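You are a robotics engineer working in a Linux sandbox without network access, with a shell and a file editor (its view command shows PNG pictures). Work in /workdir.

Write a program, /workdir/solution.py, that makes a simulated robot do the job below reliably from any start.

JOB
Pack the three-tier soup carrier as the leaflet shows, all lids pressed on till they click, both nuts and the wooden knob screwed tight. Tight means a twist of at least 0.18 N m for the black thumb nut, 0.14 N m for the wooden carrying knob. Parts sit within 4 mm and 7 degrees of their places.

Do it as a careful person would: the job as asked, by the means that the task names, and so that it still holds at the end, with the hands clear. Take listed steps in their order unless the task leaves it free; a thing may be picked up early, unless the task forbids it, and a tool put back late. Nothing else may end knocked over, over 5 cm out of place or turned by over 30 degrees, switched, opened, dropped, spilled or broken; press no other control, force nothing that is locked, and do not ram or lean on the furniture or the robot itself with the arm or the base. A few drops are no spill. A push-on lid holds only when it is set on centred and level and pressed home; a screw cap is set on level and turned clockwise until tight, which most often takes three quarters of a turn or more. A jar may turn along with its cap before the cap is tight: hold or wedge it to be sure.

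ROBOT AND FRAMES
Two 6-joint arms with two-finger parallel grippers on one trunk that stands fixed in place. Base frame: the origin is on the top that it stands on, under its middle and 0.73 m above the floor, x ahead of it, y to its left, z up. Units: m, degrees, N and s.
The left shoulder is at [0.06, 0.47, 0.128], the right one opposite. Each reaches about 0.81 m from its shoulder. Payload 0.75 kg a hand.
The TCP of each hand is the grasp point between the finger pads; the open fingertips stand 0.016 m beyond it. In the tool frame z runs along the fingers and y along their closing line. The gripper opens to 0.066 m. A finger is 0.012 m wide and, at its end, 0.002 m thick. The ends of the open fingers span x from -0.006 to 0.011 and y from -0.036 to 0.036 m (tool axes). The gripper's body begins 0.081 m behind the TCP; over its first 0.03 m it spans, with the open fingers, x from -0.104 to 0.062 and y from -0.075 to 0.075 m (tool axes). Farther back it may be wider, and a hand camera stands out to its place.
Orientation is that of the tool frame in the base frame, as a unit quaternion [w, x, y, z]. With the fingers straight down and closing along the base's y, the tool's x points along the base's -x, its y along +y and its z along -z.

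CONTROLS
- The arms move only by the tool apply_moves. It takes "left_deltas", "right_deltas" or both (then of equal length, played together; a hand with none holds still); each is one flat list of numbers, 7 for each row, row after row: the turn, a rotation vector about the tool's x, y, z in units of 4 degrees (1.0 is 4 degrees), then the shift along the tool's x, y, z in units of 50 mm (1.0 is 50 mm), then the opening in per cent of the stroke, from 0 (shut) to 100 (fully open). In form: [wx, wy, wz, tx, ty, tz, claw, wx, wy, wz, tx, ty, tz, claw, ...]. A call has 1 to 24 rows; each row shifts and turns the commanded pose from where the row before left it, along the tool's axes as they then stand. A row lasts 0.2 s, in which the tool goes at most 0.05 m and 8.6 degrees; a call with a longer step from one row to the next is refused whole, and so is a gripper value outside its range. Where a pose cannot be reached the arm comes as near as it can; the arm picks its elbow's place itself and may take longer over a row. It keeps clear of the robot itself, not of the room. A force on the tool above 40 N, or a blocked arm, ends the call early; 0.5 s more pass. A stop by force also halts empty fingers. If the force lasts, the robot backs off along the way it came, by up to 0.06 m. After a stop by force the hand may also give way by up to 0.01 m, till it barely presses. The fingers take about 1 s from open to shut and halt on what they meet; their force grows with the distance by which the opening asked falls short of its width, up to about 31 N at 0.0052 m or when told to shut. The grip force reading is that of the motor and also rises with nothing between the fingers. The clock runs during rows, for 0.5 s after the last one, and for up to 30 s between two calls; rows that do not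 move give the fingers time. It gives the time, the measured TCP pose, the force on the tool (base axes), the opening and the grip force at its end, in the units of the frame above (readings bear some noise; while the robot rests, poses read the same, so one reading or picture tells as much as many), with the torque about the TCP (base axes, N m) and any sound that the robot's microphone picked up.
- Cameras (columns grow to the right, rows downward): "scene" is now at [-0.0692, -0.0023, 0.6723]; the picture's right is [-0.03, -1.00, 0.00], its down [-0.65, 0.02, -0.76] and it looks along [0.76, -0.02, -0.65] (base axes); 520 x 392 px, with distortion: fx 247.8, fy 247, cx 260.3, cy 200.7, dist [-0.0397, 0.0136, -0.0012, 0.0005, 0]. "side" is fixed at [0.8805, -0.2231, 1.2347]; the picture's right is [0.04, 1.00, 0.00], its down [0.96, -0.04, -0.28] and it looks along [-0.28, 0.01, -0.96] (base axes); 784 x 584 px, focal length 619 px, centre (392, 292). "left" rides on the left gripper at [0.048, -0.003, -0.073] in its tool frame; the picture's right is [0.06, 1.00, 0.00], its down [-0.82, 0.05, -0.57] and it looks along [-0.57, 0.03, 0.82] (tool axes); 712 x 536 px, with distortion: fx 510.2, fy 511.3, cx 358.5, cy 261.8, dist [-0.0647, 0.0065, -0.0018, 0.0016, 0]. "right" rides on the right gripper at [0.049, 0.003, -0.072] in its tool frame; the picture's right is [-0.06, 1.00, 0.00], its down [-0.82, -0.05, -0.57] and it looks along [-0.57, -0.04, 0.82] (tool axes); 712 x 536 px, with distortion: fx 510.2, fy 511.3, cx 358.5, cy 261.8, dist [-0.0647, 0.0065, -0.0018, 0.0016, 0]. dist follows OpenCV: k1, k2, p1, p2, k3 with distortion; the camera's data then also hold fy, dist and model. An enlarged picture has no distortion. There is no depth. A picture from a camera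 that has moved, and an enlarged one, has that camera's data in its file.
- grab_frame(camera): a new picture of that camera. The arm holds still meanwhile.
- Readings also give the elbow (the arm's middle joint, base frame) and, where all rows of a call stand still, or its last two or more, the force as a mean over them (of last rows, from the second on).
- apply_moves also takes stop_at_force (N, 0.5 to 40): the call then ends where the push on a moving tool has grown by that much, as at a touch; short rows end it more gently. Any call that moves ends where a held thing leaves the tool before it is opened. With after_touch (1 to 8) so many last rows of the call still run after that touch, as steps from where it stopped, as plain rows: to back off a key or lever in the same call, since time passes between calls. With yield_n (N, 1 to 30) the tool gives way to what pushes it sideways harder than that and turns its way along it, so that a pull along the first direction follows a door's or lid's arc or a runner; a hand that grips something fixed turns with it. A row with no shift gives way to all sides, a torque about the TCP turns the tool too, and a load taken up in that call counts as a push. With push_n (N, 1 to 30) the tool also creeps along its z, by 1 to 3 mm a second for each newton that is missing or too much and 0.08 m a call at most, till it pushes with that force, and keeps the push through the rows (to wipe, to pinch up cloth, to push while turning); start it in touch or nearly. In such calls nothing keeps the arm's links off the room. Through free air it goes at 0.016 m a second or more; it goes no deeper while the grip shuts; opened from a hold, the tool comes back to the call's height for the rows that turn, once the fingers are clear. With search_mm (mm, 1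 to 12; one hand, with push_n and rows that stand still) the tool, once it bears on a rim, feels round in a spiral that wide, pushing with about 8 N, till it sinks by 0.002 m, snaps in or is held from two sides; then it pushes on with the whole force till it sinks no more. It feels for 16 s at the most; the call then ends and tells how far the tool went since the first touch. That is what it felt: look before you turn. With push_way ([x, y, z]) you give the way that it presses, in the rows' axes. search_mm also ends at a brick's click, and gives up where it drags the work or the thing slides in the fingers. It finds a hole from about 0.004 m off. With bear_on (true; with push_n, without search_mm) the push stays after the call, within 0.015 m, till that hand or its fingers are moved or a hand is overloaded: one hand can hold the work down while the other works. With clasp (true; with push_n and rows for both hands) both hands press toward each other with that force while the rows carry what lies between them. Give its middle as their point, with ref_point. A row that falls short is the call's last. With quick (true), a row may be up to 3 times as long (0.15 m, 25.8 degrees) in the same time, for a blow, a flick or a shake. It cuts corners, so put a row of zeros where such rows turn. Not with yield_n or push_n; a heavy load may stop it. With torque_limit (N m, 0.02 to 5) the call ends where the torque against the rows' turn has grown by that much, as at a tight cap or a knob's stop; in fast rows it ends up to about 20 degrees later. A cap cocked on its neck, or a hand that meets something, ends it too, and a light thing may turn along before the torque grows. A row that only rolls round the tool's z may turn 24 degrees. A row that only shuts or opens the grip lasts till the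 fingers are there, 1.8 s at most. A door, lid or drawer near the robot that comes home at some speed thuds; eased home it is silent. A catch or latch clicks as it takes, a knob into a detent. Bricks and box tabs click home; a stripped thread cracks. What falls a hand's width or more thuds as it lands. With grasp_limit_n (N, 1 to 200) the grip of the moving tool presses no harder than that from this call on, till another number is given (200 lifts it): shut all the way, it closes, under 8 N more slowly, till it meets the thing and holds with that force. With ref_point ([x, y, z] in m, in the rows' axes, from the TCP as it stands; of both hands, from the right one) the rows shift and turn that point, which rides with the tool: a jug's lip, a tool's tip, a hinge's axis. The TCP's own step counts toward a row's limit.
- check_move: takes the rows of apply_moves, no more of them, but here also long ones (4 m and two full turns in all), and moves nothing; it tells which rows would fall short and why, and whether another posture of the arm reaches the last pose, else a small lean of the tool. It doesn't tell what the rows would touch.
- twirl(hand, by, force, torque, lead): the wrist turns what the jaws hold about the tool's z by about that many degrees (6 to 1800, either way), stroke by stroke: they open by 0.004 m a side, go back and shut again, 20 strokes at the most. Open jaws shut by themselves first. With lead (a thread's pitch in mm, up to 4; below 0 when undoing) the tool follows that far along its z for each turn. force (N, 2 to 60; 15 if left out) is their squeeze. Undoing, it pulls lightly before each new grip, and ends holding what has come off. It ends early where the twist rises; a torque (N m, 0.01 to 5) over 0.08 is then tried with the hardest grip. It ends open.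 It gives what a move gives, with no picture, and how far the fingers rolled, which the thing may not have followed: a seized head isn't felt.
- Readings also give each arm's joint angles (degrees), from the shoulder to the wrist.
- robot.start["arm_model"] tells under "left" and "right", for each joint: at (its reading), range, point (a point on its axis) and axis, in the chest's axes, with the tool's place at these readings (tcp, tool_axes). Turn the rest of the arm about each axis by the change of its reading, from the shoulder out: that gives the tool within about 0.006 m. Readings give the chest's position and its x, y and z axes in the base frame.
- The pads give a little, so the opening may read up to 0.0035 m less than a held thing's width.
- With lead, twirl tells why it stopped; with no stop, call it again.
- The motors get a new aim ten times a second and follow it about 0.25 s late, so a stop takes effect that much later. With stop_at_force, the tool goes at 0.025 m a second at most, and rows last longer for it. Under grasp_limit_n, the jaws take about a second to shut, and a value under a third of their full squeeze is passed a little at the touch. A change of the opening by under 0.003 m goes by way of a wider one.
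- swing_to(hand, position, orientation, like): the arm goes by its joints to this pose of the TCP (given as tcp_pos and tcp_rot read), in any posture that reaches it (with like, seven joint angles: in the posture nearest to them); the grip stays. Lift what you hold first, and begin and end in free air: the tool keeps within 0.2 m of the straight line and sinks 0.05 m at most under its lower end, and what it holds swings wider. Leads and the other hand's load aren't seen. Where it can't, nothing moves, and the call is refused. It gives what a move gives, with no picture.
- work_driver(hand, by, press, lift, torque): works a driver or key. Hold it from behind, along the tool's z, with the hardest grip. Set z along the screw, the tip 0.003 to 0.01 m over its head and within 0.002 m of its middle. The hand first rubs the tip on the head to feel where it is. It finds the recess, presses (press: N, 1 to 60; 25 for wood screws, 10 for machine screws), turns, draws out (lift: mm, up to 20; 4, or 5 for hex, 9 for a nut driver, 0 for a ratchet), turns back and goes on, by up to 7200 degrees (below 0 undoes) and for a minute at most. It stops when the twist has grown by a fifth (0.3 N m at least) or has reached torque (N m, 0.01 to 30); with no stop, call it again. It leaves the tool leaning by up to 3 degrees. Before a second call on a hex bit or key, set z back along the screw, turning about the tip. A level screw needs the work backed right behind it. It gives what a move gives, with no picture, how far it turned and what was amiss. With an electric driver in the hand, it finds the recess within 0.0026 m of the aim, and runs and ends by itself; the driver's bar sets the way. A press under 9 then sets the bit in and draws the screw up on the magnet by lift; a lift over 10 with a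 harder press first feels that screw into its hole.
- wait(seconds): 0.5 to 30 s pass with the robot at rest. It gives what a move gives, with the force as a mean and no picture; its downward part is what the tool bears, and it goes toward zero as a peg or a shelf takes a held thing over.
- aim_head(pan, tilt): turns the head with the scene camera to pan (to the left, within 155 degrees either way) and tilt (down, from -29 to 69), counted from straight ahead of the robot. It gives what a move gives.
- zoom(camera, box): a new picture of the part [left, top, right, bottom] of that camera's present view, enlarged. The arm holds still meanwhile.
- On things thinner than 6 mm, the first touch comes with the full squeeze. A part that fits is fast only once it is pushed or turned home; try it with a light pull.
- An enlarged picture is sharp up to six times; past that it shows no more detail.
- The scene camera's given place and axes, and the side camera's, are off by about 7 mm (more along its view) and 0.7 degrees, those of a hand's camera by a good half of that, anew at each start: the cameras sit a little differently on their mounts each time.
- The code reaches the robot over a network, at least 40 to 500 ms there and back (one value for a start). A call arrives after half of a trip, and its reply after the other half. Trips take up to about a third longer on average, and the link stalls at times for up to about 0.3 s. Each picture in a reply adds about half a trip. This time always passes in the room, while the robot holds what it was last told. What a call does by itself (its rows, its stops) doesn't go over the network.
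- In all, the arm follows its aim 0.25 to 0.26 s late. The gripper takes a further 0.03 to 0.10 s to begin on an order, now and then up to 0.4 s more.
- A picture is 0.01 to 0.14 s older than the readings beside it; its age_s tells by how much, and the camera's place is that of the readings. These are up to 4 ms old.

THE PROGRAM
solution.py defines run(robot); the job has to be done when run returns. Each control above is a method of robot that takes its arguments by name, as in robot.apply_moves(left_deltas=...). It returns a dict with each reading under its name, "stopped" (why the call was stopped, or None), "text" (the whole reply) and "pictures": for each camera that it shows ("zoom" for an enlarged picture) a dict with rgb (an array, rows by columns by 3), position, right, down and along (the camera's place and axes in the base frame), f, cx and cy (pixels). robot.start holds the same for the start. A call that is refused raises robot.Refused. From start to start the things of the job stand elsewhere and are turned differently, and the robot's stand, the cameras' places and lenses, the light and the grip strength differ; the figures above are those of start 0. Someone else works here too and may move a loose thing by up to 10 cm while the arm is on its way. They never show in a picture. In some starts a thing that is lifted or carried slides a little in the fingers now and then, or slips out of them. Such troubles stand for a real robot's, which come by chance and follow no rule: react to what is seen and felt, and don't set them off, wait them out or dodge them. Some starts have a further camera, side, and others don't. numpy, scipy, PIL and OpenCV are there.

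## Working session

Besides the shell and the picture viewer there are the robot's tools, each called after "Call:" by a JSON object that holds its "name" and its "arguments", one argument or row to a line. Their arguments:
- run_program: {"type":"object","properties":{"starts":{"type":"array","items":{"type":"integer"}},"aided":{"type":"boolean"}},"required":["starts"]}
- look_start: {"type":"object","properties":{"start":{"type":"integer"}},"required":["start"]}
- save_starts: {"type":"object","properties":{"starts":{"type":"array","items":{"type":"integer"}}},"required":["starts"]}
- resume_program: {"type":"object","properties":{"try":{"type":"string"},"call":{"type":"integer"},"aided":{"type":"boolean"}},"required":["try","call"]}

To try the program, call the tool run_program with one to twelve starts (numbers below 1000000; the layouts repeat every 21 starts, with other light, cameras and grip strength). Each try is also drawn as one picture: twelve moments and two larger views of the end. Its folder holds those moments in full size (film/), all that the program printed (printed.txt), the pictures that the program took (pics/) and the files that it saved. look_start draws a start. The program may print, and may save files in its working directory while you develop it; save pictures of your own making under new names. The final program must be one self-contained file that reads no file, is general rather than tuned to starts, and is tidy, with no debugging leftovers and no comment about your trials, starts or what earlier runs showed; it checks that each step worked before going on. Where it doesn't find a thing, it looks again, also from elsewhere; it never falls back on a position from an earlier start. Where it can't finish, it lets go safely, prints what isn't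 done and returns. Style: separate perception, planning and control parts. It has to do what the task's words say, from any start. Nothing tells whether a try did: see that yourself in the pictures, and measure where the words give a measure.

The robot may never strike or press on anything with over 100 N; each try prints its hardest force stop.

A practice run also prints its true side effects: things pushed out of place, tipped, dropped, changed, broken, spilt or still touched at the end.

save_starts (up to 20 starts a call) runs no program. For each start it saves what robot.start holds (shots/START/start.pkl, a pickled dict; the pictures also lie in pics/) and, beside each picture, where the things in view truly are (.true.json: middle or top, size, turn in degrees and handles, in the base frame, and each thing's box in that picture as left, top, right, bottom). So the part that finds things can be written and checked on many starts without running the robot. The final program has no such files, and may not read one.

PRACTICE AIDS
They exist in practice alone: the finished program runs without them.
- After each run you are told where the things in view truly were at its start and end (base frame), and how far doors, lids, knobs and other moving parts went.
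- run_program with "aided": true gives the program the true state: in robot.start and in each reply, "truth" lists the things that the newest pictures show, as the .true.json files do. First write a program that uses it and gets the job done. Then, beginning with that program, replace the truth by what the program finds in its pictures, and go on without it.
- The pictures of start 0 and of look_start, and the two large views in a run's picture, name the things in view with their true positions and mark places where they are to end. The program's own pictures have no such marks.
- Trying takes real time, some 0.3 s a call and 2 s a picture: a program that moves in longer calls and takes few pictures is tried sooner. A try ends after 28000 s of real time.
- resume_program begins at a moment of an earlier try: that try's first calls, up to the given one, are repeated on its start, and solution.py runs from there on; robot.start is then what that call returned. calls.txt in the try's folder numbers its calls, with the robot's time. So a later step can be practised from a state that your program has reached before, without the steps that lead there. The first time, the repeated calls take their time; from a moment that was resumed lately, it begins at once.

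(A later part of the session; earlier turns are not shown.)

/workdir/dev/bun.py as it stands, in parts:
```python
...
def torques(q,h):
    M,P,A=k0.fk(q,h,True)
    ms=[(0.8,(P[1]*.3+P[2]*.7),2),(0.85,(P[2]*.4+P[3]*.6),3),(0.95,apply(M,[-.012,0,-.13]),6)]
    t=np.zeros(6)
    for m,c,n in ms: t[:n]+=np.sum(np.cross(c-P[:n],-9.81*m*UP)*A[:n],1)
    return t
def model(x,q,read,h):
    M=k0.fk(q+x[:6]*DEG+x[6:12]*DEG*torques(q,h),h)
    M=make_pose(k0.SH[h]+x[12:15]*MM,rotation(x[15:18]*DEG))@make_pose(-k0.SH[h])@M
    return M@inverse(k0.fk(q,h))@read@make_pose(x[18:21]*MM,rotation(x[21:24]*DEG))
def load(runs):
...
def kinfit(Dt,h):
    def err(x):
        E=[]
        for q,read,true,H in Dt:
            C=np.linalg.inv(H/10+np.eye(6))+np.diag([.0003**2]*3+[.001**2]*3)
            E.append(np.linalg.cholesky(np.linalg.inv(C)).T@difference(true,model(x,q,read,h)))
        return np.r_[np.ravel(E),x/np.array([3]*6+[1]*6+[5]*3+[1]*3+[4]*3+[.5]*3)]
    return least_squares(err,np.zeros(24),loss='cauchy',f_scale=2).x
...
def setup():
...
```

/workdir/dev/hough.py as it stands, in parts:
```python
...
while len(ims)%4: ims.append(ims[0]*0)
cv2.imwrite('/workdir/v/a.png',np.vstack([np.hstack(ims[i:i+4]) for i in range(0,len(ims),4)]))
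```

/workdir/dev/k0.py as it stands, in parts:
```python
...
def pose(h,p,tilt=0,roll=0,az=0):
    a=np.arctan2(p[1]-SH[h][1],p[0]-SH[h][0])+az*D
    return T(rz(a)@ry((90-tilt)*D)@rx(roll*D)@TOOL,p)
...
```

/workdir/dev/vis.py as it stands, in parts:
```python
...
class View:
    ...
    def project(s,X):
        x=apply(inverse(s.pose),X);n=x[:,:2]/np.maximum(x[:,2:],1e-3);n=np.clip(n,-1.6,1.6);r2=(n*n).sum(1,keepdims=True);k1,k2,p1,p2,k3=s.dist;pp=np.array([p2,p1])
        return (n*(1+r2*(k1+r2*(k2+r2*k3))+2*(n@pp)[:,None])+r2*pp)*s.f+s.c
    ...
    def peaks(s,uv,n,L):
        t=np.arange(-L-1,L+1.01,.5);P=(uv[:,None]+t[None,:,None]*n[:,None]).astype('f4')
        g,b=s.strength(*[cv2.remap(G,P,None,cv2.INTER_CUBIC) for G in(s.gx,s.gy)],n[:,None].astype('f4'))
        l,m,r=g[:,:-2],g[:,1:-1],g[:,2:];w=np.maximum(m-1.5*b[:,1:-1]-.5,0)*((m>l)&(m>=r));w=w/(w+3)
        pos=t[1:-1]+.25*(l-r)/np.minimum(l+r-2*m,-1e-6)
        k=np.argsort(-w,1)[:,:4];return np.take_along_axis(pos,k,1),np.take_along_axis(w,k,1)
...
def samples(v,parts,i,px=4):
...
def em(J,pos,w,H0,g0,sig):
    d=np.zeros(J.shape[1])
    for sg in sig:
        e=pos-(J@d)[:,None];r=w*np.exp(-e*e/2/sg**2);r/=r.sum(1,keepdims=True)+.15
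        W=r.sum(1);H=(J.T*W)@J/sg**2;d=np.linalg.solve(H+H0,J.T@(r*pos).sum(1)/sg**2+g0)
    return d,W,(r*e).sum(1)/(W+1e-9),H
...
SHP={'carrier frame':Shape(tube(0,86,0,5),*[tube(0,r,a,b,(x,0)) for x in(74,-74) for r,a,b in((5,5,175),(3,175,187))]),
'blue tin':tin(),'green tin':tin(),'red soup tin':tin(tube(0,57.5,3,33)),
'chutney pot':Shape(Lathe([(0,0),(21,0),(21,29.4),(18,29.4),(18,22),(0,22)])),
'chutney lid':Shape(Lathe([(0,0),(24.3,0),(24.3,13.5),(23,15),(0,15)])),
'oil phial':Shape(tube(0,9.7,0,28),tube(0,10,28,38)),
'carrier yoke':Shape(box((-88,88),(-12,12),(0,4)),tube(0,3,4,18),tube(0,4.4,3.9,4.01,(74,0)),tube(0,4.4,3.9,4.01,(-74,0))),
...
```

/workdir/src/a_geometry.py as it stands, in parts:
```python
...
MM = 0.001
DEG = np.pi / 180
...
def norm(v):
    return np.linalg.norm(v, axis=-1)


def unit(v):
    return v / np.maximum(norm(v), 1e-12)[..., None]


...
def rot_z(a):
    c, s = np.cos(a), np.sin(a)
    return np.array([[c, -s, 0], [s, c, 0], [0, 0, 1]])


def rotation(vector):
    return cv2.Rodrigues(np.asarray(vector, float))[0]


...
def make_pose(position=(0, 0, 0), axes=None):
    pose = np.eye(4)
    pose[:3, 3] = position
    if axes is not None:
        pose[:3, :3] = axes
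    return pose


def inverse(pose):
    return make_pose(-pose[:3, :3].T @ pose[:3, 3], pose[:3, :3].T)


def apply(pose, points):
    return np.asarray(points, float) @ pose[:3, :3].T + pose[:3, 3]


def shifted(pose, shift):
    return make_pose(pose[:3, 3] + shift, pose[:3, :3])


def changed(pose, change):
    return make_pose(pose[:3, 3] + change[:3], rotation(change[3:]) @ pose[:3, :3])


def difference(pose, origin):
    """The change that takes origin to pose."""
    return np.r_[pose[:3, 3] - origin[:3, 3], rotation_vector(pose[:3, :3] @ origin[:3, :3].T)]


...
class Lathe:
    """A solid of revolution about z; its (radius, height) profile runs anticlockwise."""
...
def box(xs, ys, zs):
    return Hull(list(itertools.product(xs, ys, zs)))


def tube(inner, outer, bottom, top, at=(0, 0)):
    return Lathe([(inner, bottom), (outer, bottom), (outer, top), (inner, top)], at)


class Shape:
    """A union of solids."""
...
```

View /workdir/v/b.png

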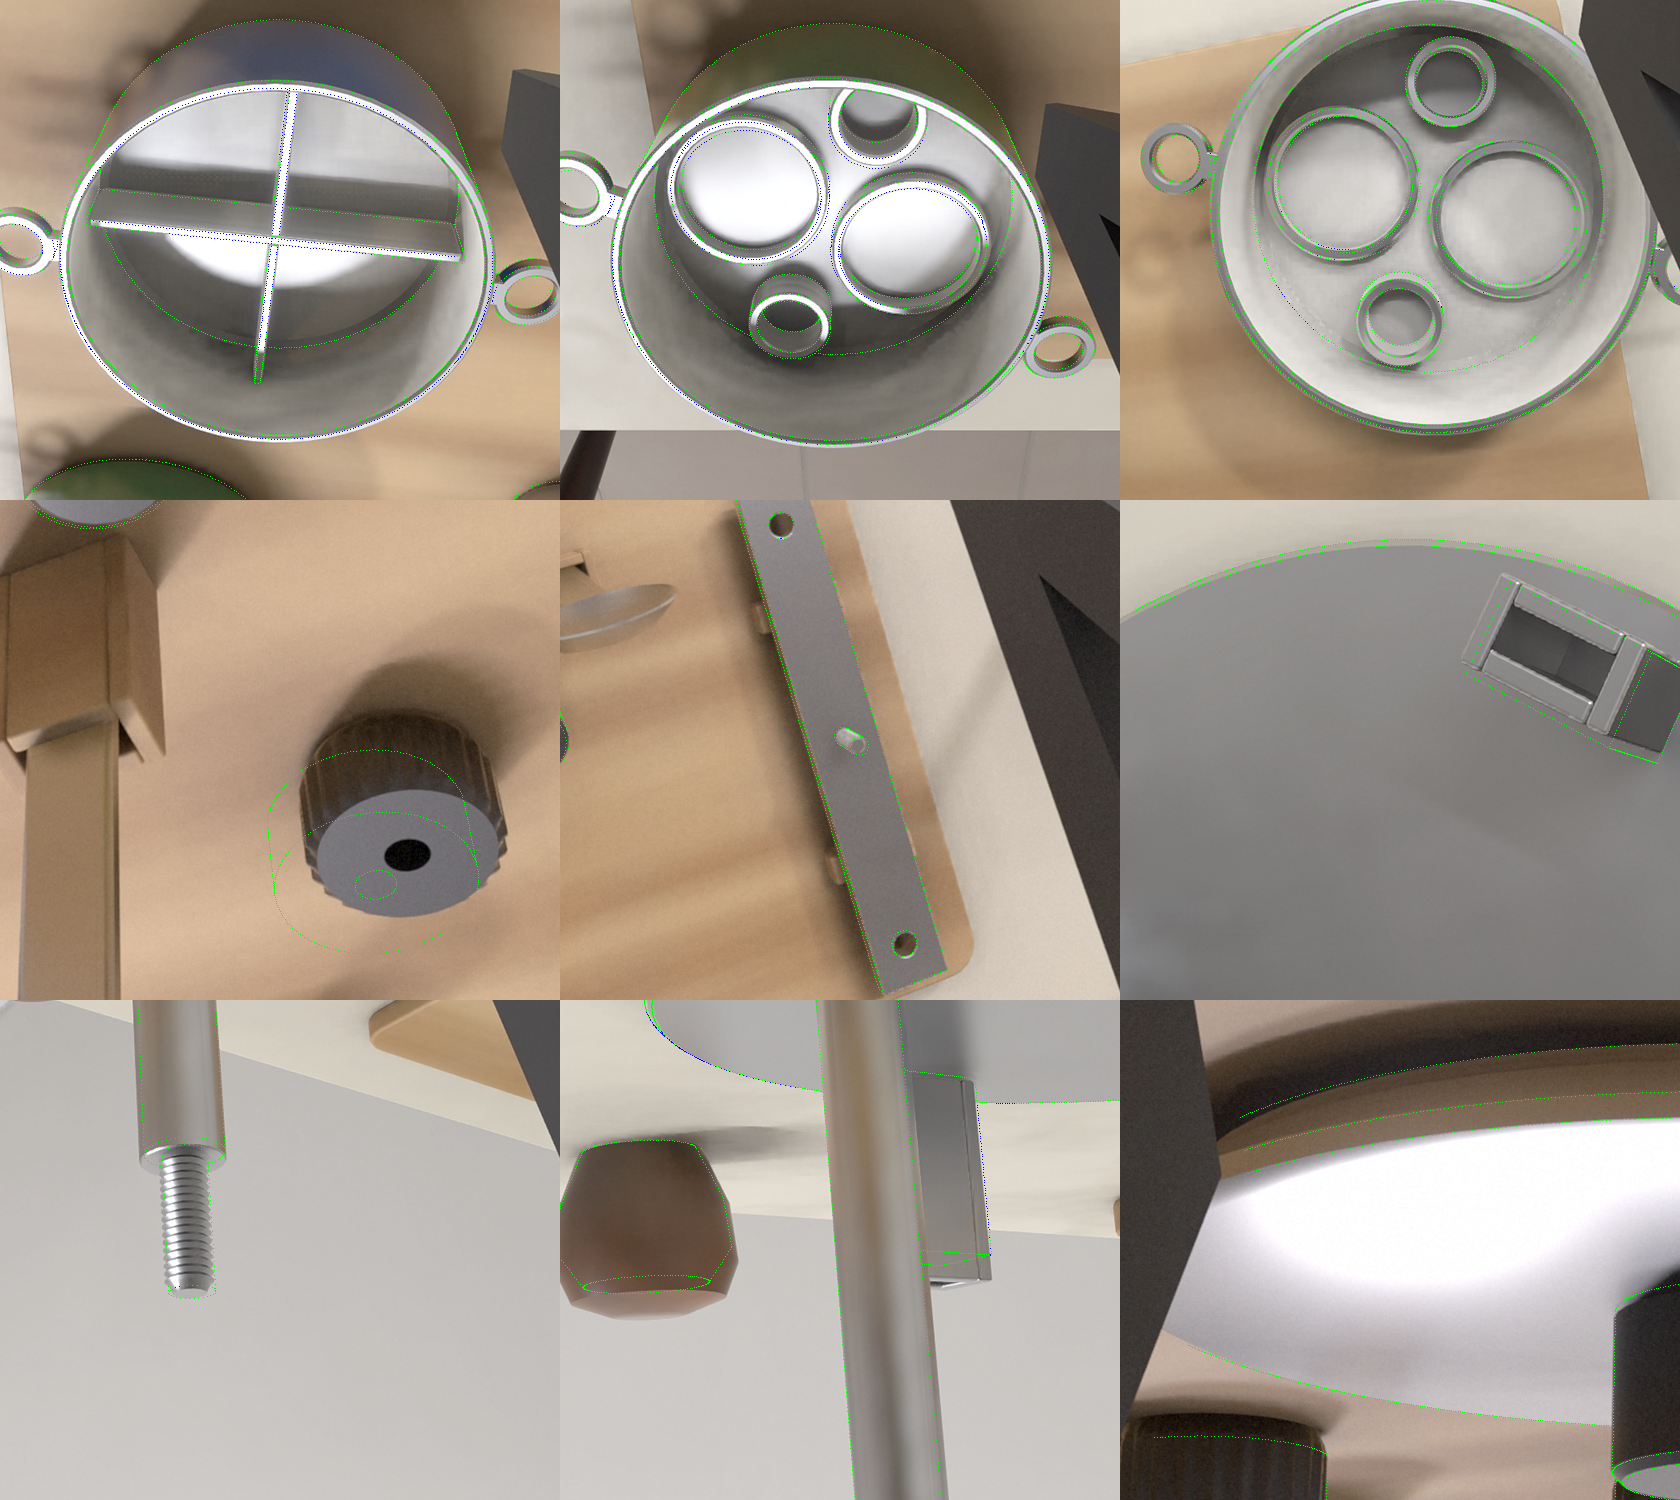

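```bash
cd /workdir/dev; cat > shp.py <<'EOF'
from vis import *
import json,os
PAR=dict(t_ro=60.5,t_ri=57.5,t_zb=4,t_fl=6,t_ei=7.2,t_eo=10.4,t_e0=37,t_e1=41,b_w=1.25,b_h=26,g_x=27,g_i=22.3,g_o=25,g_h=12,g_y=39,g_pi=11.2,g_po=14,g_ph=18,r_s=30,
 n_r=14.8,n_i=3.2,n_h=14,n_t=14,k_r0=12,k_r1=17,k_z1=12,k_r2=18,k_z2=22,k_r3=15.5,k_z3=29,k_r4=7,k_z4=32,s_p=57,s_z0=5,s_z1=7.5,s_r=60.3,s_k=14,s_h=24,
 f_sh=169,f_sx=10,f_s0=-79,f_s1=-67.5,f_sz=42,f_w=3,y_t=4,y_h=4.4,y_s=18,p_z=26.5,p_r=9.8,
 m_r0=17,m_r1=19.3,m_r2=19.3,m_r3=16.5,m_r4=10)
if os.path.exists('/workdir/dev/par.json'): PAR.update(json.load(open('/workdir/dev/par.json')))
def mk(k):
    p=type('P',(),PAR)
    def tin(*inner):
        return Shape(Lathe([(0,0),(56,0),(56.5,p.t_zb),(p.t_ro,p.t_zb),(p.t_ro,50),(p.t_ri,50),(p.t_ri,p.t_fl),(0,p.t_fl)]),*[tube(p.t_ei,p.t_eo,p.t_e0,p.t_e1,(x,0)) for x in(74,-74)],*inner)
    if k=='nut': return Shape(Lathe([(p.n_i,0),(p.n_t,0),(p.n_r,1),(p.n_r,p.n_h-1),(p.n_t,p.n_h),(p.n_i,p.n_h)]))
    if k=='knob': return Shape(Lathe([(0,0),(p.k_r0,0),(p.k_r1,p.k_z1),(p.k_r2,p.k_z2),(p.k_r3,p.k_z3),(p.k_r4,p.k_z4),(0,p.k_z4)]))
    if k=='slid': return Shape(tube(0,p.s_p,0,p.s_z0),tube(0,p.s_r,p.s_z0,p.s_z1),Lathe([(0,p.s_z1),(p.s_k,p.s_z1),(p.s_k,p.s_h-1),(p.s_k-1,p.s_h),(0,p.s_h)]))
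    if k=='blue tin': return tin(box((-57.5,57.5),(-p.b_w,p.b_w),(p.t_fl,p.b_h)),box((-p.b_w,p.b_w),(-57.5,57.5),(p.t_fl,p.b_h)))
    if k=='green tin': return tin(*[tube(p.g_i,p.g_o,p.t_fl,p.g_h,(x,0)) for x in(p.g_x,-p.g_x)],*[tube(p.g_pi,p.g_po,p.t_fl,p.g_ph,(0,y)) for y in(p.g_y,-p.g_y)])
    if k=='red soup tin': return tin(tube(0,57.5,6,p.r_s))
    if k=='chutney pot': return Shape(Lathe([(0,0),(21.1,0),(21.1,29.4),(17.9,29.4),(17.9,20.5),(0,20.5)]))
    if k=='chutney lid': return Shape(Lathe([(0,0),(24.6,0),(24.6,13.4),(23.1,15.2),(0,15.2)]))
    if k=='oil phial': return Shape(tube(0,p.p_r,0,p.p_z),Lathe([(0,p.p_z),(10,p.p_z),(10,37),(9,38),(0,38)]))
    if k=='mini roll': return Shape(Lathe([(0,0),(p.m_r0,0),(p.m_r1,5),(p.m_r2,13),(p.m_r3,21),(p.m_r4,27.5),(0,30)]))
    if k=='carrier yoke': return Shape(box((-88,88),(-12,12),(0,p.y_t)),tube(0,2.8,p.y_t,p.y_s),*[tube(0,p.y_h,p.y_t-.1,p.y_t+.01,(x,0)) for x in(74,-74)])
    if k=='carrier frame': return Shape(Lathe([(0,0),(85,0),(86,1),(86,7),(85,8),(0,8)]),*[tube(0,r,a,b,(x,0)) for x in(74,-74) for r,a,b in((5,8,p.f_sh),(2.8,p.f_sh,187))],box((-p.f_sx,p.f_sx),(p.f_s0,p.f_s1),(8,p.f_sz)),box((-p.f_sx+p.f_w,p.f_sx-p.f_w),(p.f_s0+p.f_w,p.f_s1-p.f_w),(p.f_sz-.1,p.f_sz+.01)))
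for k in list(SHP)+['nut','knob','slid']: SHP[k]=mk(k)
EOF
cat > dims.py <<'EOF'
from bun import *
G,parts=setup()
if len(sys.argv)>1:
    S=[]
    for g in G:
        f=g['views'][0]
        for v in g['views'][1:]:
            uv=np.stack(np.meshgrid(np.arange(712),np.arange(536)),-1).reshape(-1,2)
            u=f.project(apply(v.pose,np.c_[(uv-v.c)/v.f,np.ones(len(uv))])).reshape(536,712,2).astype('f4')
            a=cv2.remap(f.rgb.mean(2).astype('f4'),u,None,cv2.INTER_CUBIC);k=v.f[0]/f.f[0]
            M=cv2.findTransformECC(cv2.GaussianBlur(v.rgb.mean(2).astype('f4'),(0,0),k*.7),a,np.eye(2,3,dtype='f4'),cv2.MOTION_TRANSLATION)[1]
            S.append([k,*M[:,2],norm(difference(v.read,f.read)[3:])/DEG])
    print(np.array(sorted(S))[::3])
    Ps,Gs=pickle.load(open('bun.pkl','rb'));Ps[-4][:3,3]+=[-.0075,.004,0];pickle.dump((Ps,Gs),open('bun.pkl','wb'));sys.exit()
own=dict(t=['blue tin','green tin','red soup tin'],b=['blue tin'],g=['green tin'],r=['red soup tin'],n=['nut'],k=['knob'],s=['slid'],f=['carrier frame'],y=['carrier yoke'],p=['oil phial'],m=['mini roll'])
for c,names in own.items():
    L=[]
    for g in G:
        for v in g['views']:
            for i,p in enumerate(parts):
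                sc=v.f[0]/norm(p[1][:3,3]-v.pose[:3,3])/1000
                if p[2] in names and sc>2.4 and len(samples(v,parts,i)[0])>30: L.append((sc,v,p))
    L=sorted(L,key=lambda a:-a[0])[:9]
    def score():
        sh={n:mk(n) for n in names};tot=0
        for sc,v,p in L:
            X,uv,n,g=samples(v,[[sh[p[2]],p[1]]],0,5)
            if len(X): pos,w=v.peaks(uv,n,4);tot+=((w*np.exp(-pos**2/2/(.7+.15*sc)**2)).max(1)-.25).sum()
        return tot
    for k in PAR:
        if k[0]!=c: continue
        v0=PAR[k];ds=np.array([-1.6,-.8,-.4,-.2,0,.2,.4,.8,1.6]);s=[]
        for d in ds:
            PAR[k]=v0+d;s.append(score() if abs(PAR[k])>.3 else 0)
        PAR[k]=round(float(v0+ds[np.argmax(s)]),2)
print(PAR);json.dump(PAR,open('par.json','w'))
EOF
python3 dims.py x; python3 bun.py 14 10 6 4 3 | tail -3; time python3 dims.py;  python3 bun.py 6 4 3 3| tail -3; python3 dims.py
```

```text
[[ 1.18  0.78  1.95  0.03]
 [ 1.41  0.08  0.05  0.02]
 [ 1.51 -0.1  -0.32  0.02]
 [ 1.57  0.03 -0.25  0.  ]
 [ 1.63  1.01  1.73  0.01]
 [ 1.88  0.06 -0.04  0.  ]
 [ 2.34  0.07 -0.6   0.02]
 [ 2.63  0.24  0.04  0.04]
 [ 3.37  0.57  1.    0.06]
 [ 4.04  2.38 -1.66  0.01]
 [ 4.3   0.65  0.6   0.02]
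 [ 4.4  -0.07 -1.54  0.04]]
3 [0.59 0.58] [0.43 0.41 0.54 0.08 0.08 0.06]
{'left': array([  0.6 ,   0.28,   0.52,  -1.8 ,  -3.55,   2.94,   0.  ,  -0.02,  -0.14,  -0.49,  -0.08,   0.26, -13.99,   1.98,   1.99,   0.08,   0.18,   0.07,  -2.17,  -5.81,   4.24,  -0.24,   0.05,   0.15]), 'right': array([ 1.06, -0.29,  0.41, -3.15, -0.52,  3.56, -0.  ,  0.  , -0.06, -0.31, -0.38,  0.3 , -0.86,  0.97,  0.47, -0.67,  0.24,  0.11,  0.06,  6.57, -1.  ,  0.21,  0.02,  0.13])}
[('rame', [-0.6, -0.3, -0.1]), (' tin', [-0.1, -1.1, -0.1]), (' tin', [1.1, -1.1, 0.1]), (' tin', [-2.1, 0.1, -0.1]), ('roll', [-0.2, 0.3, 0.0]), ('roll', [0.2, 0.2, 0.0]), ('roll', [0.4, -0.2, 0.0]), ('roll', [-0.3, -0.1, 0.0]), (' pot', [0.1, -0.3, 0.0]), ('hial', [-0.3, -0.1, -0.0]), (' pot', [-0.2, -0.2, -0.1]), ('hial', [-0.9, -0.0, -0.0]), ('yoke', [-0.2, -1.4, 0.1]), (' lid', [-0.5, -0.1, -0.0]), (' lid', [0.1, 0.2, 0.0]), ('nut', [-5.4, 8.2, 0.1]), ('nut', [-0.3, 7.6, 0.0]), ('knob', [3.5, -2.3, 0.0]), ('slid', [0.0, 8.5, 0.0])]
{'t_ro': 60.5, 't_ri': 57.5, 't_zb': 4.2, 't_fl': 5.2, 't_ei': 7.2, 't_eo': 10.6, 't_e0': 37.2, 't_e1': 41.4, 'b_w': 1.45, 'b_h': 24.4, 'g_x': 27.8, 'g_i': 22.3, 'g_o': 25.4, 'g_h': 10.4, 'g_y': 39.0, 'g_pi': 10.8, 'g_po': 13.8, 'g_ph': 16.4, 'r_s': 30.8, 'n_r': 14.4, 'n_i': 2.4, 'n_h': 14.4, 'n_t': 13.6, 'k_r0': 12.8, 'k_r1': 17.4, 'k_z1': 12.4, 'k_r2': 18.2, 'k_z2': 23.6, 'k_r3': 15.1, 'k_z3': 30.6, 'k_r4': 8.6, 'k_z4': 33.6, 's_p': 56.6, 's_z0': 5.0, 's_z1': 7.1, 's_r': 60.3, 's_k': 14.0, 's_h': 24.2, 'f_sh': 169.8, 'f_sx': 10.0, 'f_s0': -79.4, 'f_s1': -67.9, 'f_sz': 42.0, 'f_w': 2.6, 'y_t': 4.2, 'y_h': 4.2, 'y_s': 16.4, 'p_z': 26.7, 'p_r': 9.6, 'm_r0': 16.6, 'm_r1': 19.1, 'm_r2': 19.5, 'm_r3': 16.9, 'm_r4': 10.8}
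3 [0.62 0.54] [0.45 0.33 0.51 0.06 0.08 0.06]
{'left': array([  0.58,   0.33,   0.55,  -1.79,  -3.63,   2.98,   0.  ,  -0.02,  -0.12,  -0.33,  -0.01,   0.35, -13.63,   2.66,   2.43,   0.01,   0.08,   0.06,  -2.11,  -5.86,   4.71,  -0.22,   0.06,   0.13]), 'right': array([ 0.89, -0.14,  0.28, -3.17, -0.47,  3.54, -0.  ,  0.  , -0.05, -0.14, -0.23,  0.49, -2.12,  2.68,  0.56, -0.55,  0.13,  0.1 ,  0.02,  6.29, -0.55,  0.21,  0.02,  0.14])}
[('rame', [-0.3, 0.0, -0.0]), (' tin', [-1.1, -0.6, -0.1]), (' tin', [0.1, -1.1, -0.0]), (' tin', [-1.8, 0.6, -0.1]), ('roll', [-0.1, 0.5, 0.0]), ('roll', [-0.2, 0.6, 0.0]), ('roll', [0.2, -0.4, 0.0]), ('roll', [-0.8, 0.4, 0.0]), (' pot', [-0.2, -0.2, -0.0]), ('hial', [-0.1, 0.3, -0.0]), (' pot', [-0.4, 0.0, -0.1]), ('hial', [-0.6, 0.4, -0.1]), ('yoke', [0.1, -0.9, 0.1]), (' lid', [-0.3, -0.1, -0.0]), (' lid', [0.0, 0.1, 0.0]), ('nut', [-4.9, 8.7, 0.0]), ('nut', [-0.1, 7.8, -0.0]), ('knob', [3.8, -2.1, 0.0]), ('slid', [0.4, 8.8, 0.1])]
{'t_ro': 60.5, 't_ri': 57.5, 't_zb': 4.4, 't_fl': 5.2, 't_ei': 7.4, 't_eo': 10.4, 't_e0': 37.2, 't_e1': 41.6, 'b_w': 1.25, 'b_h': 24.4, 'g_x': 28.0, 'g_i': 22.3, 'g_o': 25.4, 'g_h': 10.2, 'g_y': 39.0, 'g_pi': 10.8, 'g_po': 14.0, 'g_ph': 16.2, 'r_s': 30.8, 'n_r': 14.4, 'n_i': 3.2, 'n_h': 14.4, 'n_t': 13.6, 'k_r0': 13.2, 'k_r1': 17.8, 'k_z1': 12.0, 'k_r2': 19.0, 'k_z2': 24.4, 'k_r3': 15.9, 'k_z3': 31.0, 'k_r4': 9.0, 'k_z4': 33.8, 's_p': 56.4, 's_z0': 5.0, 's_z1': 7.1, 's_r': 60.3, 's_k': 14.0, 's_h': 24.2, 'f_sh': 169.8, 'f_sx': 9.8, 'f_s0': -79.4, 'f_s1': -68.1, 'f_sz': 42.0, 'f_w': 2.6, 'y_t': 4.4, 'y_h': 4.2, 'y_s': 14.8, 'p_z': 26.9, 'p_r': 9.4, 'm_r0': 15.0, 'm_r1': 18.9, 'm_r2': 19.5, 'm_r3': 17.1, 'm_r4': 11.6}
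real	0m14.134s
user	0m14.013s
sys	0m0.210s
```

```bash
cd /workdir/dev; python3 dims.py >/dev/null; python3 bun.py 4 3 3 >/dev/null;  python3 dims.py; cat > cal3.py <<'EOF'
from bun import *
Ps,Gs=pickle.load(open('bun.pkl','rb'))
def cols(q,h,read):
    M,P,A=k0.fk(q,h,True);c=read[:3,3];t=torques(q,h);C={}
    tw=lambda a,p:np.r_[np.cross(a,c-p),a]*DEG
    tr=lambda a:np.r_[a,0,0,0]*MM
    for j in range(6):
        C[f'off{j}']=tw(A[j],P[j]);C[f'flex{j}']=tw(A[j],P[j])*t[j];C[f'lash{j}']=tw(A[j],P[j])*np.tanh(t[j]/.02);C[f'sin{j}']=tw(A[j],P[j])*np.sin(q[j]);C[f'cos{j}']=tw(A[j],P[j])*np.cos(q[j])
    for k,e in enumerate(np.eye(3)):
        C[f'bt{k}']=tr(e);C[f'br{k}']=tw(e,P[0]);C[f'camt{k}']=tr(M[:3,k]);C[f'camr{k}']=tw(M[:3,k],c);C[f'rad{k}']=tr(rot_z(q[0])@e)
    C['L1']=tr(unit(P[2]-P[1]));C['L2']=tr(unit(P[3]-P[2]))
    return C
for h in SIDES:
    Dt=[g for g in Gs if g['h']==h];x=kinfit([(g['q'],g['read'],g['pose'],g['H']) for g in Dt],h);x[6:12]=0;x[12:18]=0
    A=[];b=[]
    for g in Dt:
        W=np.linalg.cholesky(np.linalg.inv(np.linalg.inv(g['H']/10+np.eye(6))+np.diag([.0002**2]*3+[.0005**2]*3))).T
        m=model(x,g['q'],g['read'],h);C=cols(g['q']+x[:6]*DEG,h,m);A.append(W@np.array(list(C.values())).T);b.append(W@difference(g['pose'],m))
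    A=np.vstack(A);b=np.hstack(b);N=list(C);use=[i for i,n in enumerate(N) if n[:3] in('off','cam')]
    def fit(u): y=np.linalg.solve(A[:,u].T@A[:,u]+np.diag([4 if 'camr' in N[i] else .01 for i in u]),A[:,u].T@b);return np.sqrt(np.mean((b-A[:,u]@y)**2)),y
    print(h,fit(use)[0])
    for it in range(6):
        i=min((i for i in range(len(N)) if i not in use),key=lambda i:fit(use+[i])[0]);use.append(i);r,y=fit(use)
        print('  %.2f'%r,{N[i]:round(float(v+(x[int(N[i][3])] if N[i][:3]=='off' else 0)),2) for i,v in zip(use,y) if N[i][:3]!='cam'})
EOF
python3 cal3.py
```

```text
{'t_ro': 60.5, 't_ri': 57.3, 't_zb': 4.4, 't_fl': 5.0, 't_ei': 7.4, 't_eo': 10.2, 't_e0': 37.0, 't_e1': 41.8, 'b_w': 1.25, 'b_h': 24.4, 'g_x': 28.0, 'g_i': 22.3, 'g_o': 25.4, 'g_h': 10.2, 'g_y': 39.2, 'g_pi': 10.8, 'g_po': 14.0, 'g_ph': 16.0, 'r_s': 31.2, 'n_r': 14.4, 'n_i': 3.0, 'n_h': 14.4, 'n_t': 13.6, 'k_r0': 13.0, 'k_r1': 18.0, 'k_z1': 12.2, 'k_r2': 19.0, 'k_z2': 24.0, 'k_r3': 15.9, 'k_z3': 31.0, 'k_r4': 9.0, 'k_z4': 33.8, 's_p': 56.4, 's_z0': 5.0, 's_z1': 7.1, 's_r': 60.3, 's_k': 14.0, 's_h': 24.2, 'f_sh': 169.8, 'f_sx': 10.0, 'f_s0': -79.4, 'f_s1': -68.3, 'f_sz': 42.0, 'f_w': 2.6, 'y_t': 4.6, 'y_h': 4.2, 'y_s': 15.2, 'p_z': 26.9, 'p_r': 9.4, 'm_r0': 14.6, 'm_r1': 18.9, 'm_r2': 19.5, 'm_r3': 17.1, 'm_r4': 12.0}
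left 6.0335106360766435
  1.99 {'off0': 0.87, 'off1': -0.08, 'off2': 0.24, 'off3': -1.8, 'off4': -3.58, 'off5': 3.26, 'bt0': -13.02}
  1.65 {'off0': 0.65, 'off1': -0.03, 'off2': 0.17, 'off3': -1.81, 'off4': -3.57, 'off5': 2.95, 'bt0': -12.45, 'bt1': 2.3}
  1.39 {'off0': 0.63, 'off1': 0.1, 'off2': 0.35, 'off3': -1.82, 'off4': -3.78, 'off5': 2.98, 'bt0': -12.74, 'bt1': 2.7, 'bt2': 3.66}
  1.18 {'off0': 0.62, 'off1': 0.34, 'off2': 0.02, 'off3': -1.82, 'off4': -3.67, 'off5': 2.96, 'bt0': -13.94, 'bt1': 3.27, 'bt2': 3.98, 'cos2': -0.18}
  1.13 {'off0': 0.62, 'off1': 0.35, 'off2': -0.02, 'off3': -1.56, 'off4': -3.65, 'off5': 2.93, 'bt0': -13.93, 'bt1': 3.4, 'bt2': 3.83, 'cos2': -0.18, 'cos3': -0.28}
  1.09 {'off0': 0.62, 'off1': 0.34, 'off2': -0.01, 'off3': -1.49, 'off4': -3.66, 'off5': 2.93, 'bt0': -13.89, 'bt1': 3.43, 'bt2': 3.65, 'cos2': -0.19, 'cos3': -0.35, 'sin3': 0.13}
right 3.399776317835134
  2.17 {'off0': 1.31, 'off1': -0.18, 'off2': 0.13, 'off3': -3.11, 'off4': -0.38, 'off5': 3.99, 'br0': -0.59}
  1.80 {'off0': 1.09, 'off1': -0.25, 'off2': 0.3, 'off3': -3.16, 'off4': -0.43, 'off5': 3.63, 'br0': -0.49, 'bt1': 2.44}
  1.35 {'off0': 0.98, 'off1': -0.0, 'off2': -0.03, 'off3': -3.18, 'off4': -0.39, 'off5': 3.54, 'br0': -0.46, 'bt1': 2.85, 'bt0': -2.08}
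  1.22 {'off0': 0.99, 'off1': -0.03, 'off2': 0.04, 'off3': -3.17, 'off4': -0.42, 'off5': 3.56, 'br0': -0.48, 'bt1': 2.61, 'bt0': -2.36, 'L1': 1.1}
  1.15 {'off0': 1.04, 'off1': -0.03, 'off2': 0.05, 'off3': -3.15, 'off4': -0.42, 'off5': 3.63, 'br0': -0.51, 'bt1': 3.6, 'bt0': -2.66, 'L1': 1.09, 'rad1': -1.59}
  1.12 {'off0': 1.04, 'off1': -0.03, 'off2': 0.08, 'off3': -3.15, 'off4': -0.42, 'off5': 3.63, 'br0': -0.51, 'bt1': 3.61, 'bt0': -2.45, 'L1': 0.98, 'rad1': -1.57, 'flex4': -0.18}
```

```bash
cd /workdir/dev
cat > srv.py <<'EOF'
from bun import *
for run in('004_start0','006_start0','004_start7'):
  st,log=pickle.load(open(f'/workdir/runs/{run}/log.pkl','rb'))
  for h in SIDES:
    R=[];prev=None
    for l in log:
        if l['tag']!='go': continue
        r=l['r'];q=k0.qof(r,h);qc=k0.ik(l['cmd'][h],h);tau=k0.jac(q,h).T@np.r_[r[h+'_ft_force'],r[h+'_ft_torque']]
        if prev is not None: R.append([(qc-q)/DEG,np.clip((qc-prev)/DEG,-1,1),torques(q,h),tau])
        prev=qc
    R=np.array(R);print(run,h)
    for j in range(6):
        A=np.c_[R[:,1,j],R[:,2,j],np.ones(len(R))];y=np.linalg.lstsq(A,R[:,0,j],rcond=1e-3)[0];z=np.linalg.lstsq(A,R[:,3,j],rcond=1e-3)[0]
        print('  ',j,y,'%.2f'%np.std(A@y-R[:,0,j]),'| tau',z,'%.2f'%np.std(A@z-R[:,3,j]),'g range',R[:,2,j].min().round(2),R[:,2,j].max().round(2))
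EOF
python3 srv.py
```

```text
004_start0 left
   0 [0.12 0.   0.03] 0.09 | tau [0.02 0.   0.03] 0.38 g range 0.0 0.0
   1 [ 0.72 -0.19  0.49] 0.13 | tau [-0.08  0.16 -0.69] 1.02 g range 2.89 8.29
   2 [ 0.47 -0.28  0.67] 0.25 | tau [-2.63  2.07 -8.61] 1.01 g range 4.16 4.66
   3 [ 0.23 -0.74 -0.02] 0.11 | tau [-0.25 -0.3   0.03] 0.10 g range -0.15 0.2
   4 [ 0.24 -1.14  0.06] 0.16 | tau [0.42 0.   0.11] 1.75 g range -0.03 0.37
   5 [ 0.25 -2.13 -0.02] 0.12 | tau [-0.02  0.41 -0.02] 0.02 g range -0.03 0.04
004_start0 right
   0 [0.09 0.   0.05] 0.12 | tau [-0.04  0.    0.01] 0.30 g range 0.0 0.0
   1 [ 0.68 -0.12 -0.05] 0.11 | tau [-0.02  0.1  -0.37] 0.83 g range 2.93 8.29
   2 [ 0.45 -0.74  2.78] 0.16 | tau [-2.19  1.26 -5.24] 0.91 g range 4.16 4.66
   3 [ 0.31 -0.03 -0.01] 0.06 | tau [-0.14 -0.29 -0.  ] 0.06 g range -0.2 0.15
   4 [ 0.27 -0.49 -0.04] 0.16 | tau [ 0.26 -0.92  0.08] 1.50 g range -0.03 0.37
   5 [ 0.19 -0.2   0.09] 0.19 | tau [-0.01  0.54 -0.01] 0.03 g range -0.04 0.03
006_start0 left
   0 [0.08 0.   0.01] 0.10 | tau [-0.03  0.   -0.02] 0.28 g range 0.0 0.0
   1 [ 0.64 -0.2   0.65] 0.20 | tau [-0.16 -0.01  0.49] 0.72 g range 4.0 9.87
   2 [ 0.41 -0.12 -0.07] 0.15 | tau [-2.49 -0.96  4.  ] 0.88 g range 3.33 4.81
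   3 [ 0.36 -0.75 -0.09] 0.08 | tau [-0.   -1.07  0.02] 0.10 g range -0.28 0.25
   4 [ 0.19  0.08 -0.16] 0.19 | tau [-0.33 -0.83 -0.07] 1.62 g range -0.12 0.51
   5 [ 0.15  6.05 -0.15] 0.12 | tau [ 0.04 -3.62  0.01] 0.02 g range -0.01 0.02
006_start0 right
   0 [ 0.11  0.   -0.03] 0.09 | tau [-0.04  0.    0.03] 0.22 g range 0.0 0.0
   1 [ 0.75 -0.19  0.53] 0.20 | tau [-0.11  0.2  -1.01] 0.49 g range 0.92 9.75
   2 [ 0.39 -0.1  -0.08] 0.19 | tau [-2.46 -0.46  2.43] 0.43 g range 3.47 4.79
   3 [-0.    0.05  0.05] 0.19 | tau [-0.    0.27  0.04] 0.09 g range -0.1 0.1
   4 [ 0.26 -1.01  0.15] 0.22 | tau [-0.03 -7.35  2.14] 0.89 g range 0.06 0.51
   5 [ 0.14 10.31  0.09] 0.25 | tau [ 0.03 -4.37  0.01] 0.04 g range -0.02 0.02
004_start7 left
   0 [0.12 0.   0.  ] 0.09 | tau [-0.06  0.   -0.02] 0.28 g range 0.0 0.0
   1 [ 0.65 -0.1  -0.27] 0.15 | tau [-0.23  0.15 -0.76] 1.01 g range 2.96 8.32
   2 [ 0.46  0.06 -0.59] 0.23 | tau [-2.53  1.66 -6.86] 0.65 g range 4.16 4.66
   3 [ 0.19 -1.12 -0.04] 0.09 | tau [-0.23 -0.18  0.05] 0.07 g range -0.15 0.2
   4 [ 0.13 -1.69  0.04] 0.20 | tau [ 0.4  -1.42  0.32] 1.62 g range -0.03 0.37
   5 [ 0.21  2.05 -0.07] 0.13 | tau [-0.02  0.34  0.01] 0.02 g range -0.03 0.04
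004_start7 right
   0 [0.11 0.   0.06] 0.15 | tau [-0.08  0.    0.03] 0.30 g range 0.0 0.0
   1 [ 0.72 -0.09 -0.29] 0.22 | tau [-0.02  0.09 -0.32] 1.10 g range 2.96 8.32
   2 [ 0.59 -0.5   1.77] 0.36 | tau [-2.8   0.23 -0.77] 0.92 g range 4.16 4.66
   3 [ 0.11 -0.92 -0.02] 0.11 | tau [-0.31 -0.45 -0.06] 0.09 g range -0.2 0.15
   4 [ 0.13 -1.63  0.1 ] 0.23 | tau [ 0.59 -1.07  0.15] 1.78 g range -0.03 0.37
   5 [ 0.17 -1.2   0.16] 0.24 | tau [-0.01  0.91  0.01] 0.03 g range -0.04 0.03
```

```bash
cd /workdir/dev; cat > fing.py <<'EOF'
from bun import *
G,parts=setup();V=[]
for h in SIDES:
    Dt=[g for g in G if g['h']==h];x=kinfit([(g['q'],g['read'],g['pose'],g['H']) for g in Dt],h);print(h,x.round(3).tolist())
    X=[inverse(k0.fk(g['q'],h))@g['read'] for g in Dt];X0=changed(X[0],np.mean([difference(a,X[0]) for a in X],0));print(X0.round(5).tolist())
    p=dict(Dt[0]['views'][0].raw);p['rgb']=np.mean([g['views'][0].rgb for g in Dt],0).astype('u1');v=View(p);v.pose=X0@make_pose(x[18:21]*MM,rotation(x[21:24]*DEG));V.append((v,32.95))
    if h=='right':
        st,log=pickle.load(open('/workdir/runs/005_start0/log.pkl','rb'));i=[i for i,l in enumerate(log) if l['tag']=='pic right'][0];print('closed',log[i-2]['r']['right_opening'])
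        c=View(log[i]['r']['pictures']['right']);c.pose=v.pose;V.append((c,0))
ims=[]
for v,o in V[:2]:
    for s in(-1,1):
        z,xx=np.meshgrid(np.arange(-70,25,.125),np.arange(-25,30,.125));uv=v.project(np.c_[xx.ravel(),0*z.ravel()+s*o,z.ravel()]*MM).reshape(*z.shape,2).astype('f4')
        im=cv2.remap((255*(v.rgb[:,:,::-1]/255.)**.45).astype('u1'),uv,None,cv2.INTER_CUBIC)
        for t in range(-70,30,10):
            im[::3,(t+70)*8]=(255,255,0);cv2.putText(im,str(t),((t+70)*8,12),0,.4,(0,0,255))
            if t>-25: im[(t+25)*8,::3]=(255,255,0);cv2.putText(im,str(t),(0,(t+25)*8),0,.4,(0,0,255))
        ims.append(im)
cv2.imwrite('/workdir/v/a.png',np.vstack([np.hstack(ims[:2]),np.hstack(ims[2:])]))
pickle.dump(V,open('fing.pkl','wb'))
EOF
python3 fing.py
```

```text
left [0.581, 0.352, 0.602, -1.799, -3.651, 3.002, -0.0, -0.018, -0.129, -0.163, 0.085, 0.274, -13.58, 2.854, 2.958, -0.032, 0.041, 0.064, -2.062, -6.106, 5.165, -0.226, 0.057, 0.116]
[[0.06182, -0.81639, -0.57419, 0.04782], [0.99809, 0.05075, 0.03529, -0.00333], [0.00033, -0.57527, 0.81796, -0.07324], [0.0, 0.0, 0.0, 1.0]]
right [0.9, -0.154, 0.227, -3.172, -0.44, 3.542, 0.0, 0.003, -0.035, -0.041, -0.2, 0.452, -1.817, 2.747, 0.827, -0.539, 0.133, 0.098, 0.035, 6.023, -0.199, 0.188, 0.022, 0.139]
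[[-0.05904, -0.81645, -0.57439, 0.04873], [0.99826, -0.04802, -0.03436, 0.00292], [0.00047, -0.57541, 0.81786, -0.07306], [0.0, 0.0, 0.0, 1.0]]
closed 0.0
```

View /workdir/v/a.png

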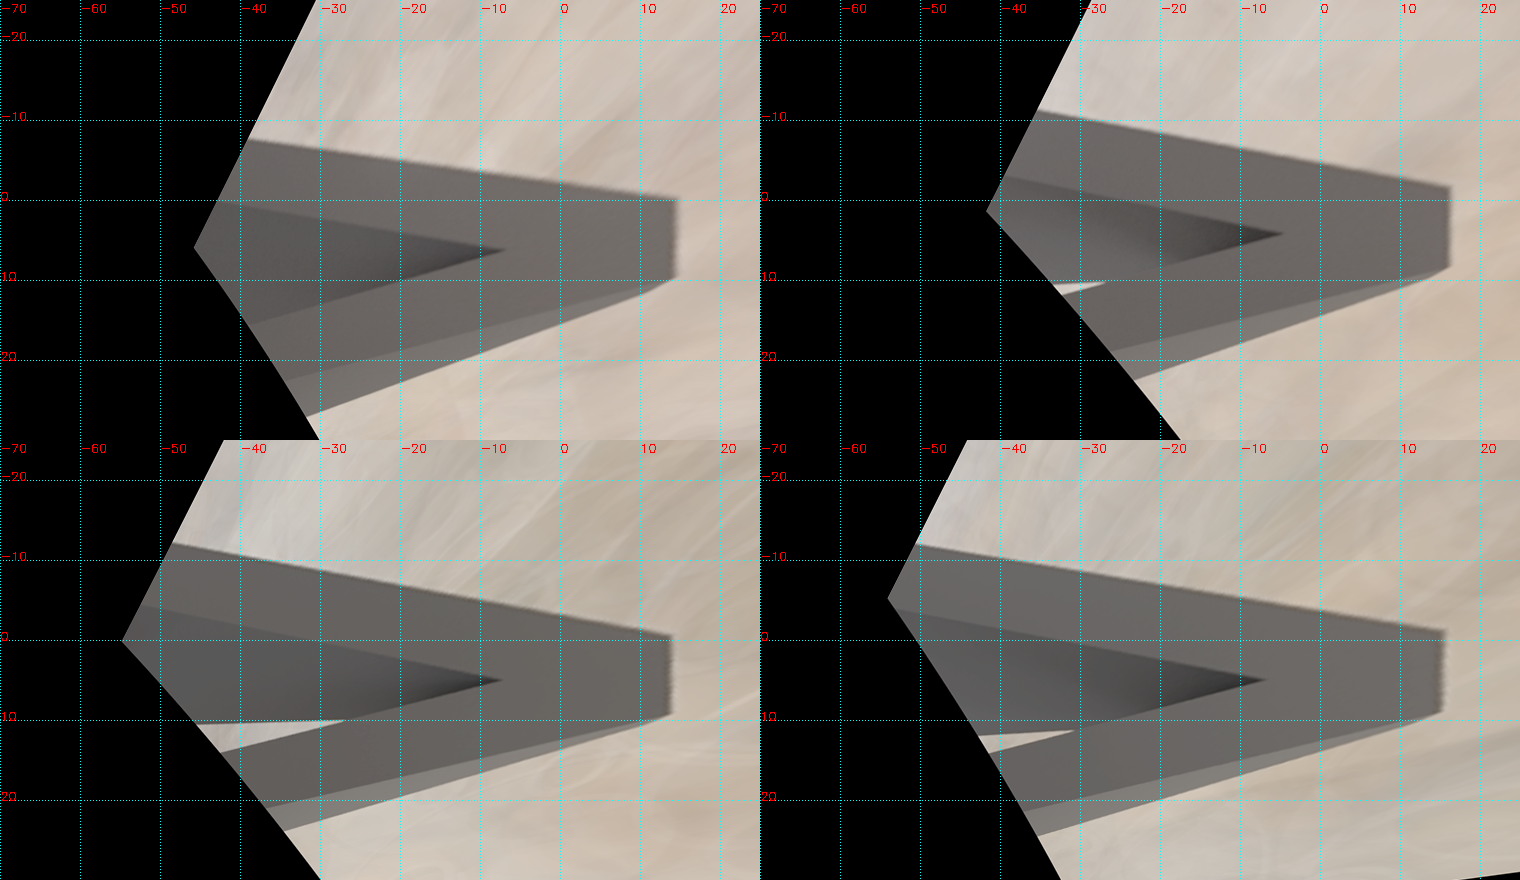

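```bash
cd /workdir/dev; cat > fing2.py <<'EOF'
from vis import *
np.set_printoptions(precision=2,suppress=True,linewidth=200)
V=pickle.load(open('fing.pkl','rb'))
# x0,x1,ztip,yin_tip,yout_tip, bx0,bx1,yin_b, ox1,yout_b
p=np.array([-1.2,8.8,15.3,0,1.5,-13.5,25.5,.5,25.5,19])
def lines(p,o):
    L=[]
    for s in(1,-1):
        a=[p[0],s*(o+p[3]),p[2]];b=[p[1],s*(o+p[3]),p[2]];c=[p[1],s*(o+p[4]),p[2]]
        L+=[(c,[p[8],s*(o+p[9]),-55],.05,.45),(b,[p[6],s*(o+p[7]),-55],.1,.5)]
        if o: L+=[(a,b,.1,.9),(a,[p[5],s*(o+p[7]),-55],.02,.62)]
    t=np.linspace(0,1,30)[:,None]
    return np.vstack([np.add(a,(u+(w-u)*t)*np.subtract(b,a)) for a,b,u,w in L])*MM,np.vstack([np.tile(unit(np.subtract(b,a)),(30,1)) for a,b,u,w in L])
P0=[v.pose.copy() for v,o in V]
def pr(y):
    U=[];N=[]
    for k,(v,o) in enumerate(V):
        v.pose=shifted(P0[k],y[10+3*min(k,1):][:3]*MM);X,t=lines(y[:10],o);u=v.project(X);U.append(u);N.append(unit(v.project(X+t*1e-4)-u)[:,::-1]*[1,-1])
    return U,N
y=np.r_[p,np.zeros(6)];y0=y.copy();H0=np.diag(1/np.array([3]*10+[.3]*6)**2)
for L in(14,10,6,4,3,3):
    U,N=pr(y);pk=[v.peaks(u,n,L) for (v,o),u,n in zip(V,U,N)];pos,w=[np.vstack(c) for c in zip(*pk)]
    J=np.array([np.sum((np.vstack(pr(y+e*.01)[0])-np.vstack(U))*np.vstack(N),1)/.01 for e in np.eye(16)]).T
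    d,W,e,H=em(J,pos,w,H0,-H0@(y-y0),np.geomspace(L/2,max(.6,L/5),10));y+=d
print(y,W.reshape(-1,30).mean(1),(W*e).reshape(-1,30).mean(1))
EOF
python3 fing2.py
```

```text
[  0.8   10.41  11.8   -1.24   0.55 -24.39  23.24   6.02  23.48  30.84   0.05   0.62  -0.69   0.06   0.11   0.63] [0.42 0.57 0.83 0.85 0.64 0.43 0.8  0.84 0.74 0.65 0.85 0.83 0.79 0.72 0.85 0.84 0.86 0.71 0.84 0.67] [-0.45 -0.46 -0.33  0.15 -0.51 -0.42 -0.42  0.18  0.41  0.51  0.2  -0.25  0.37  0.46  0.21 -0.23  0.03  0.07  0.19  0.01]
```

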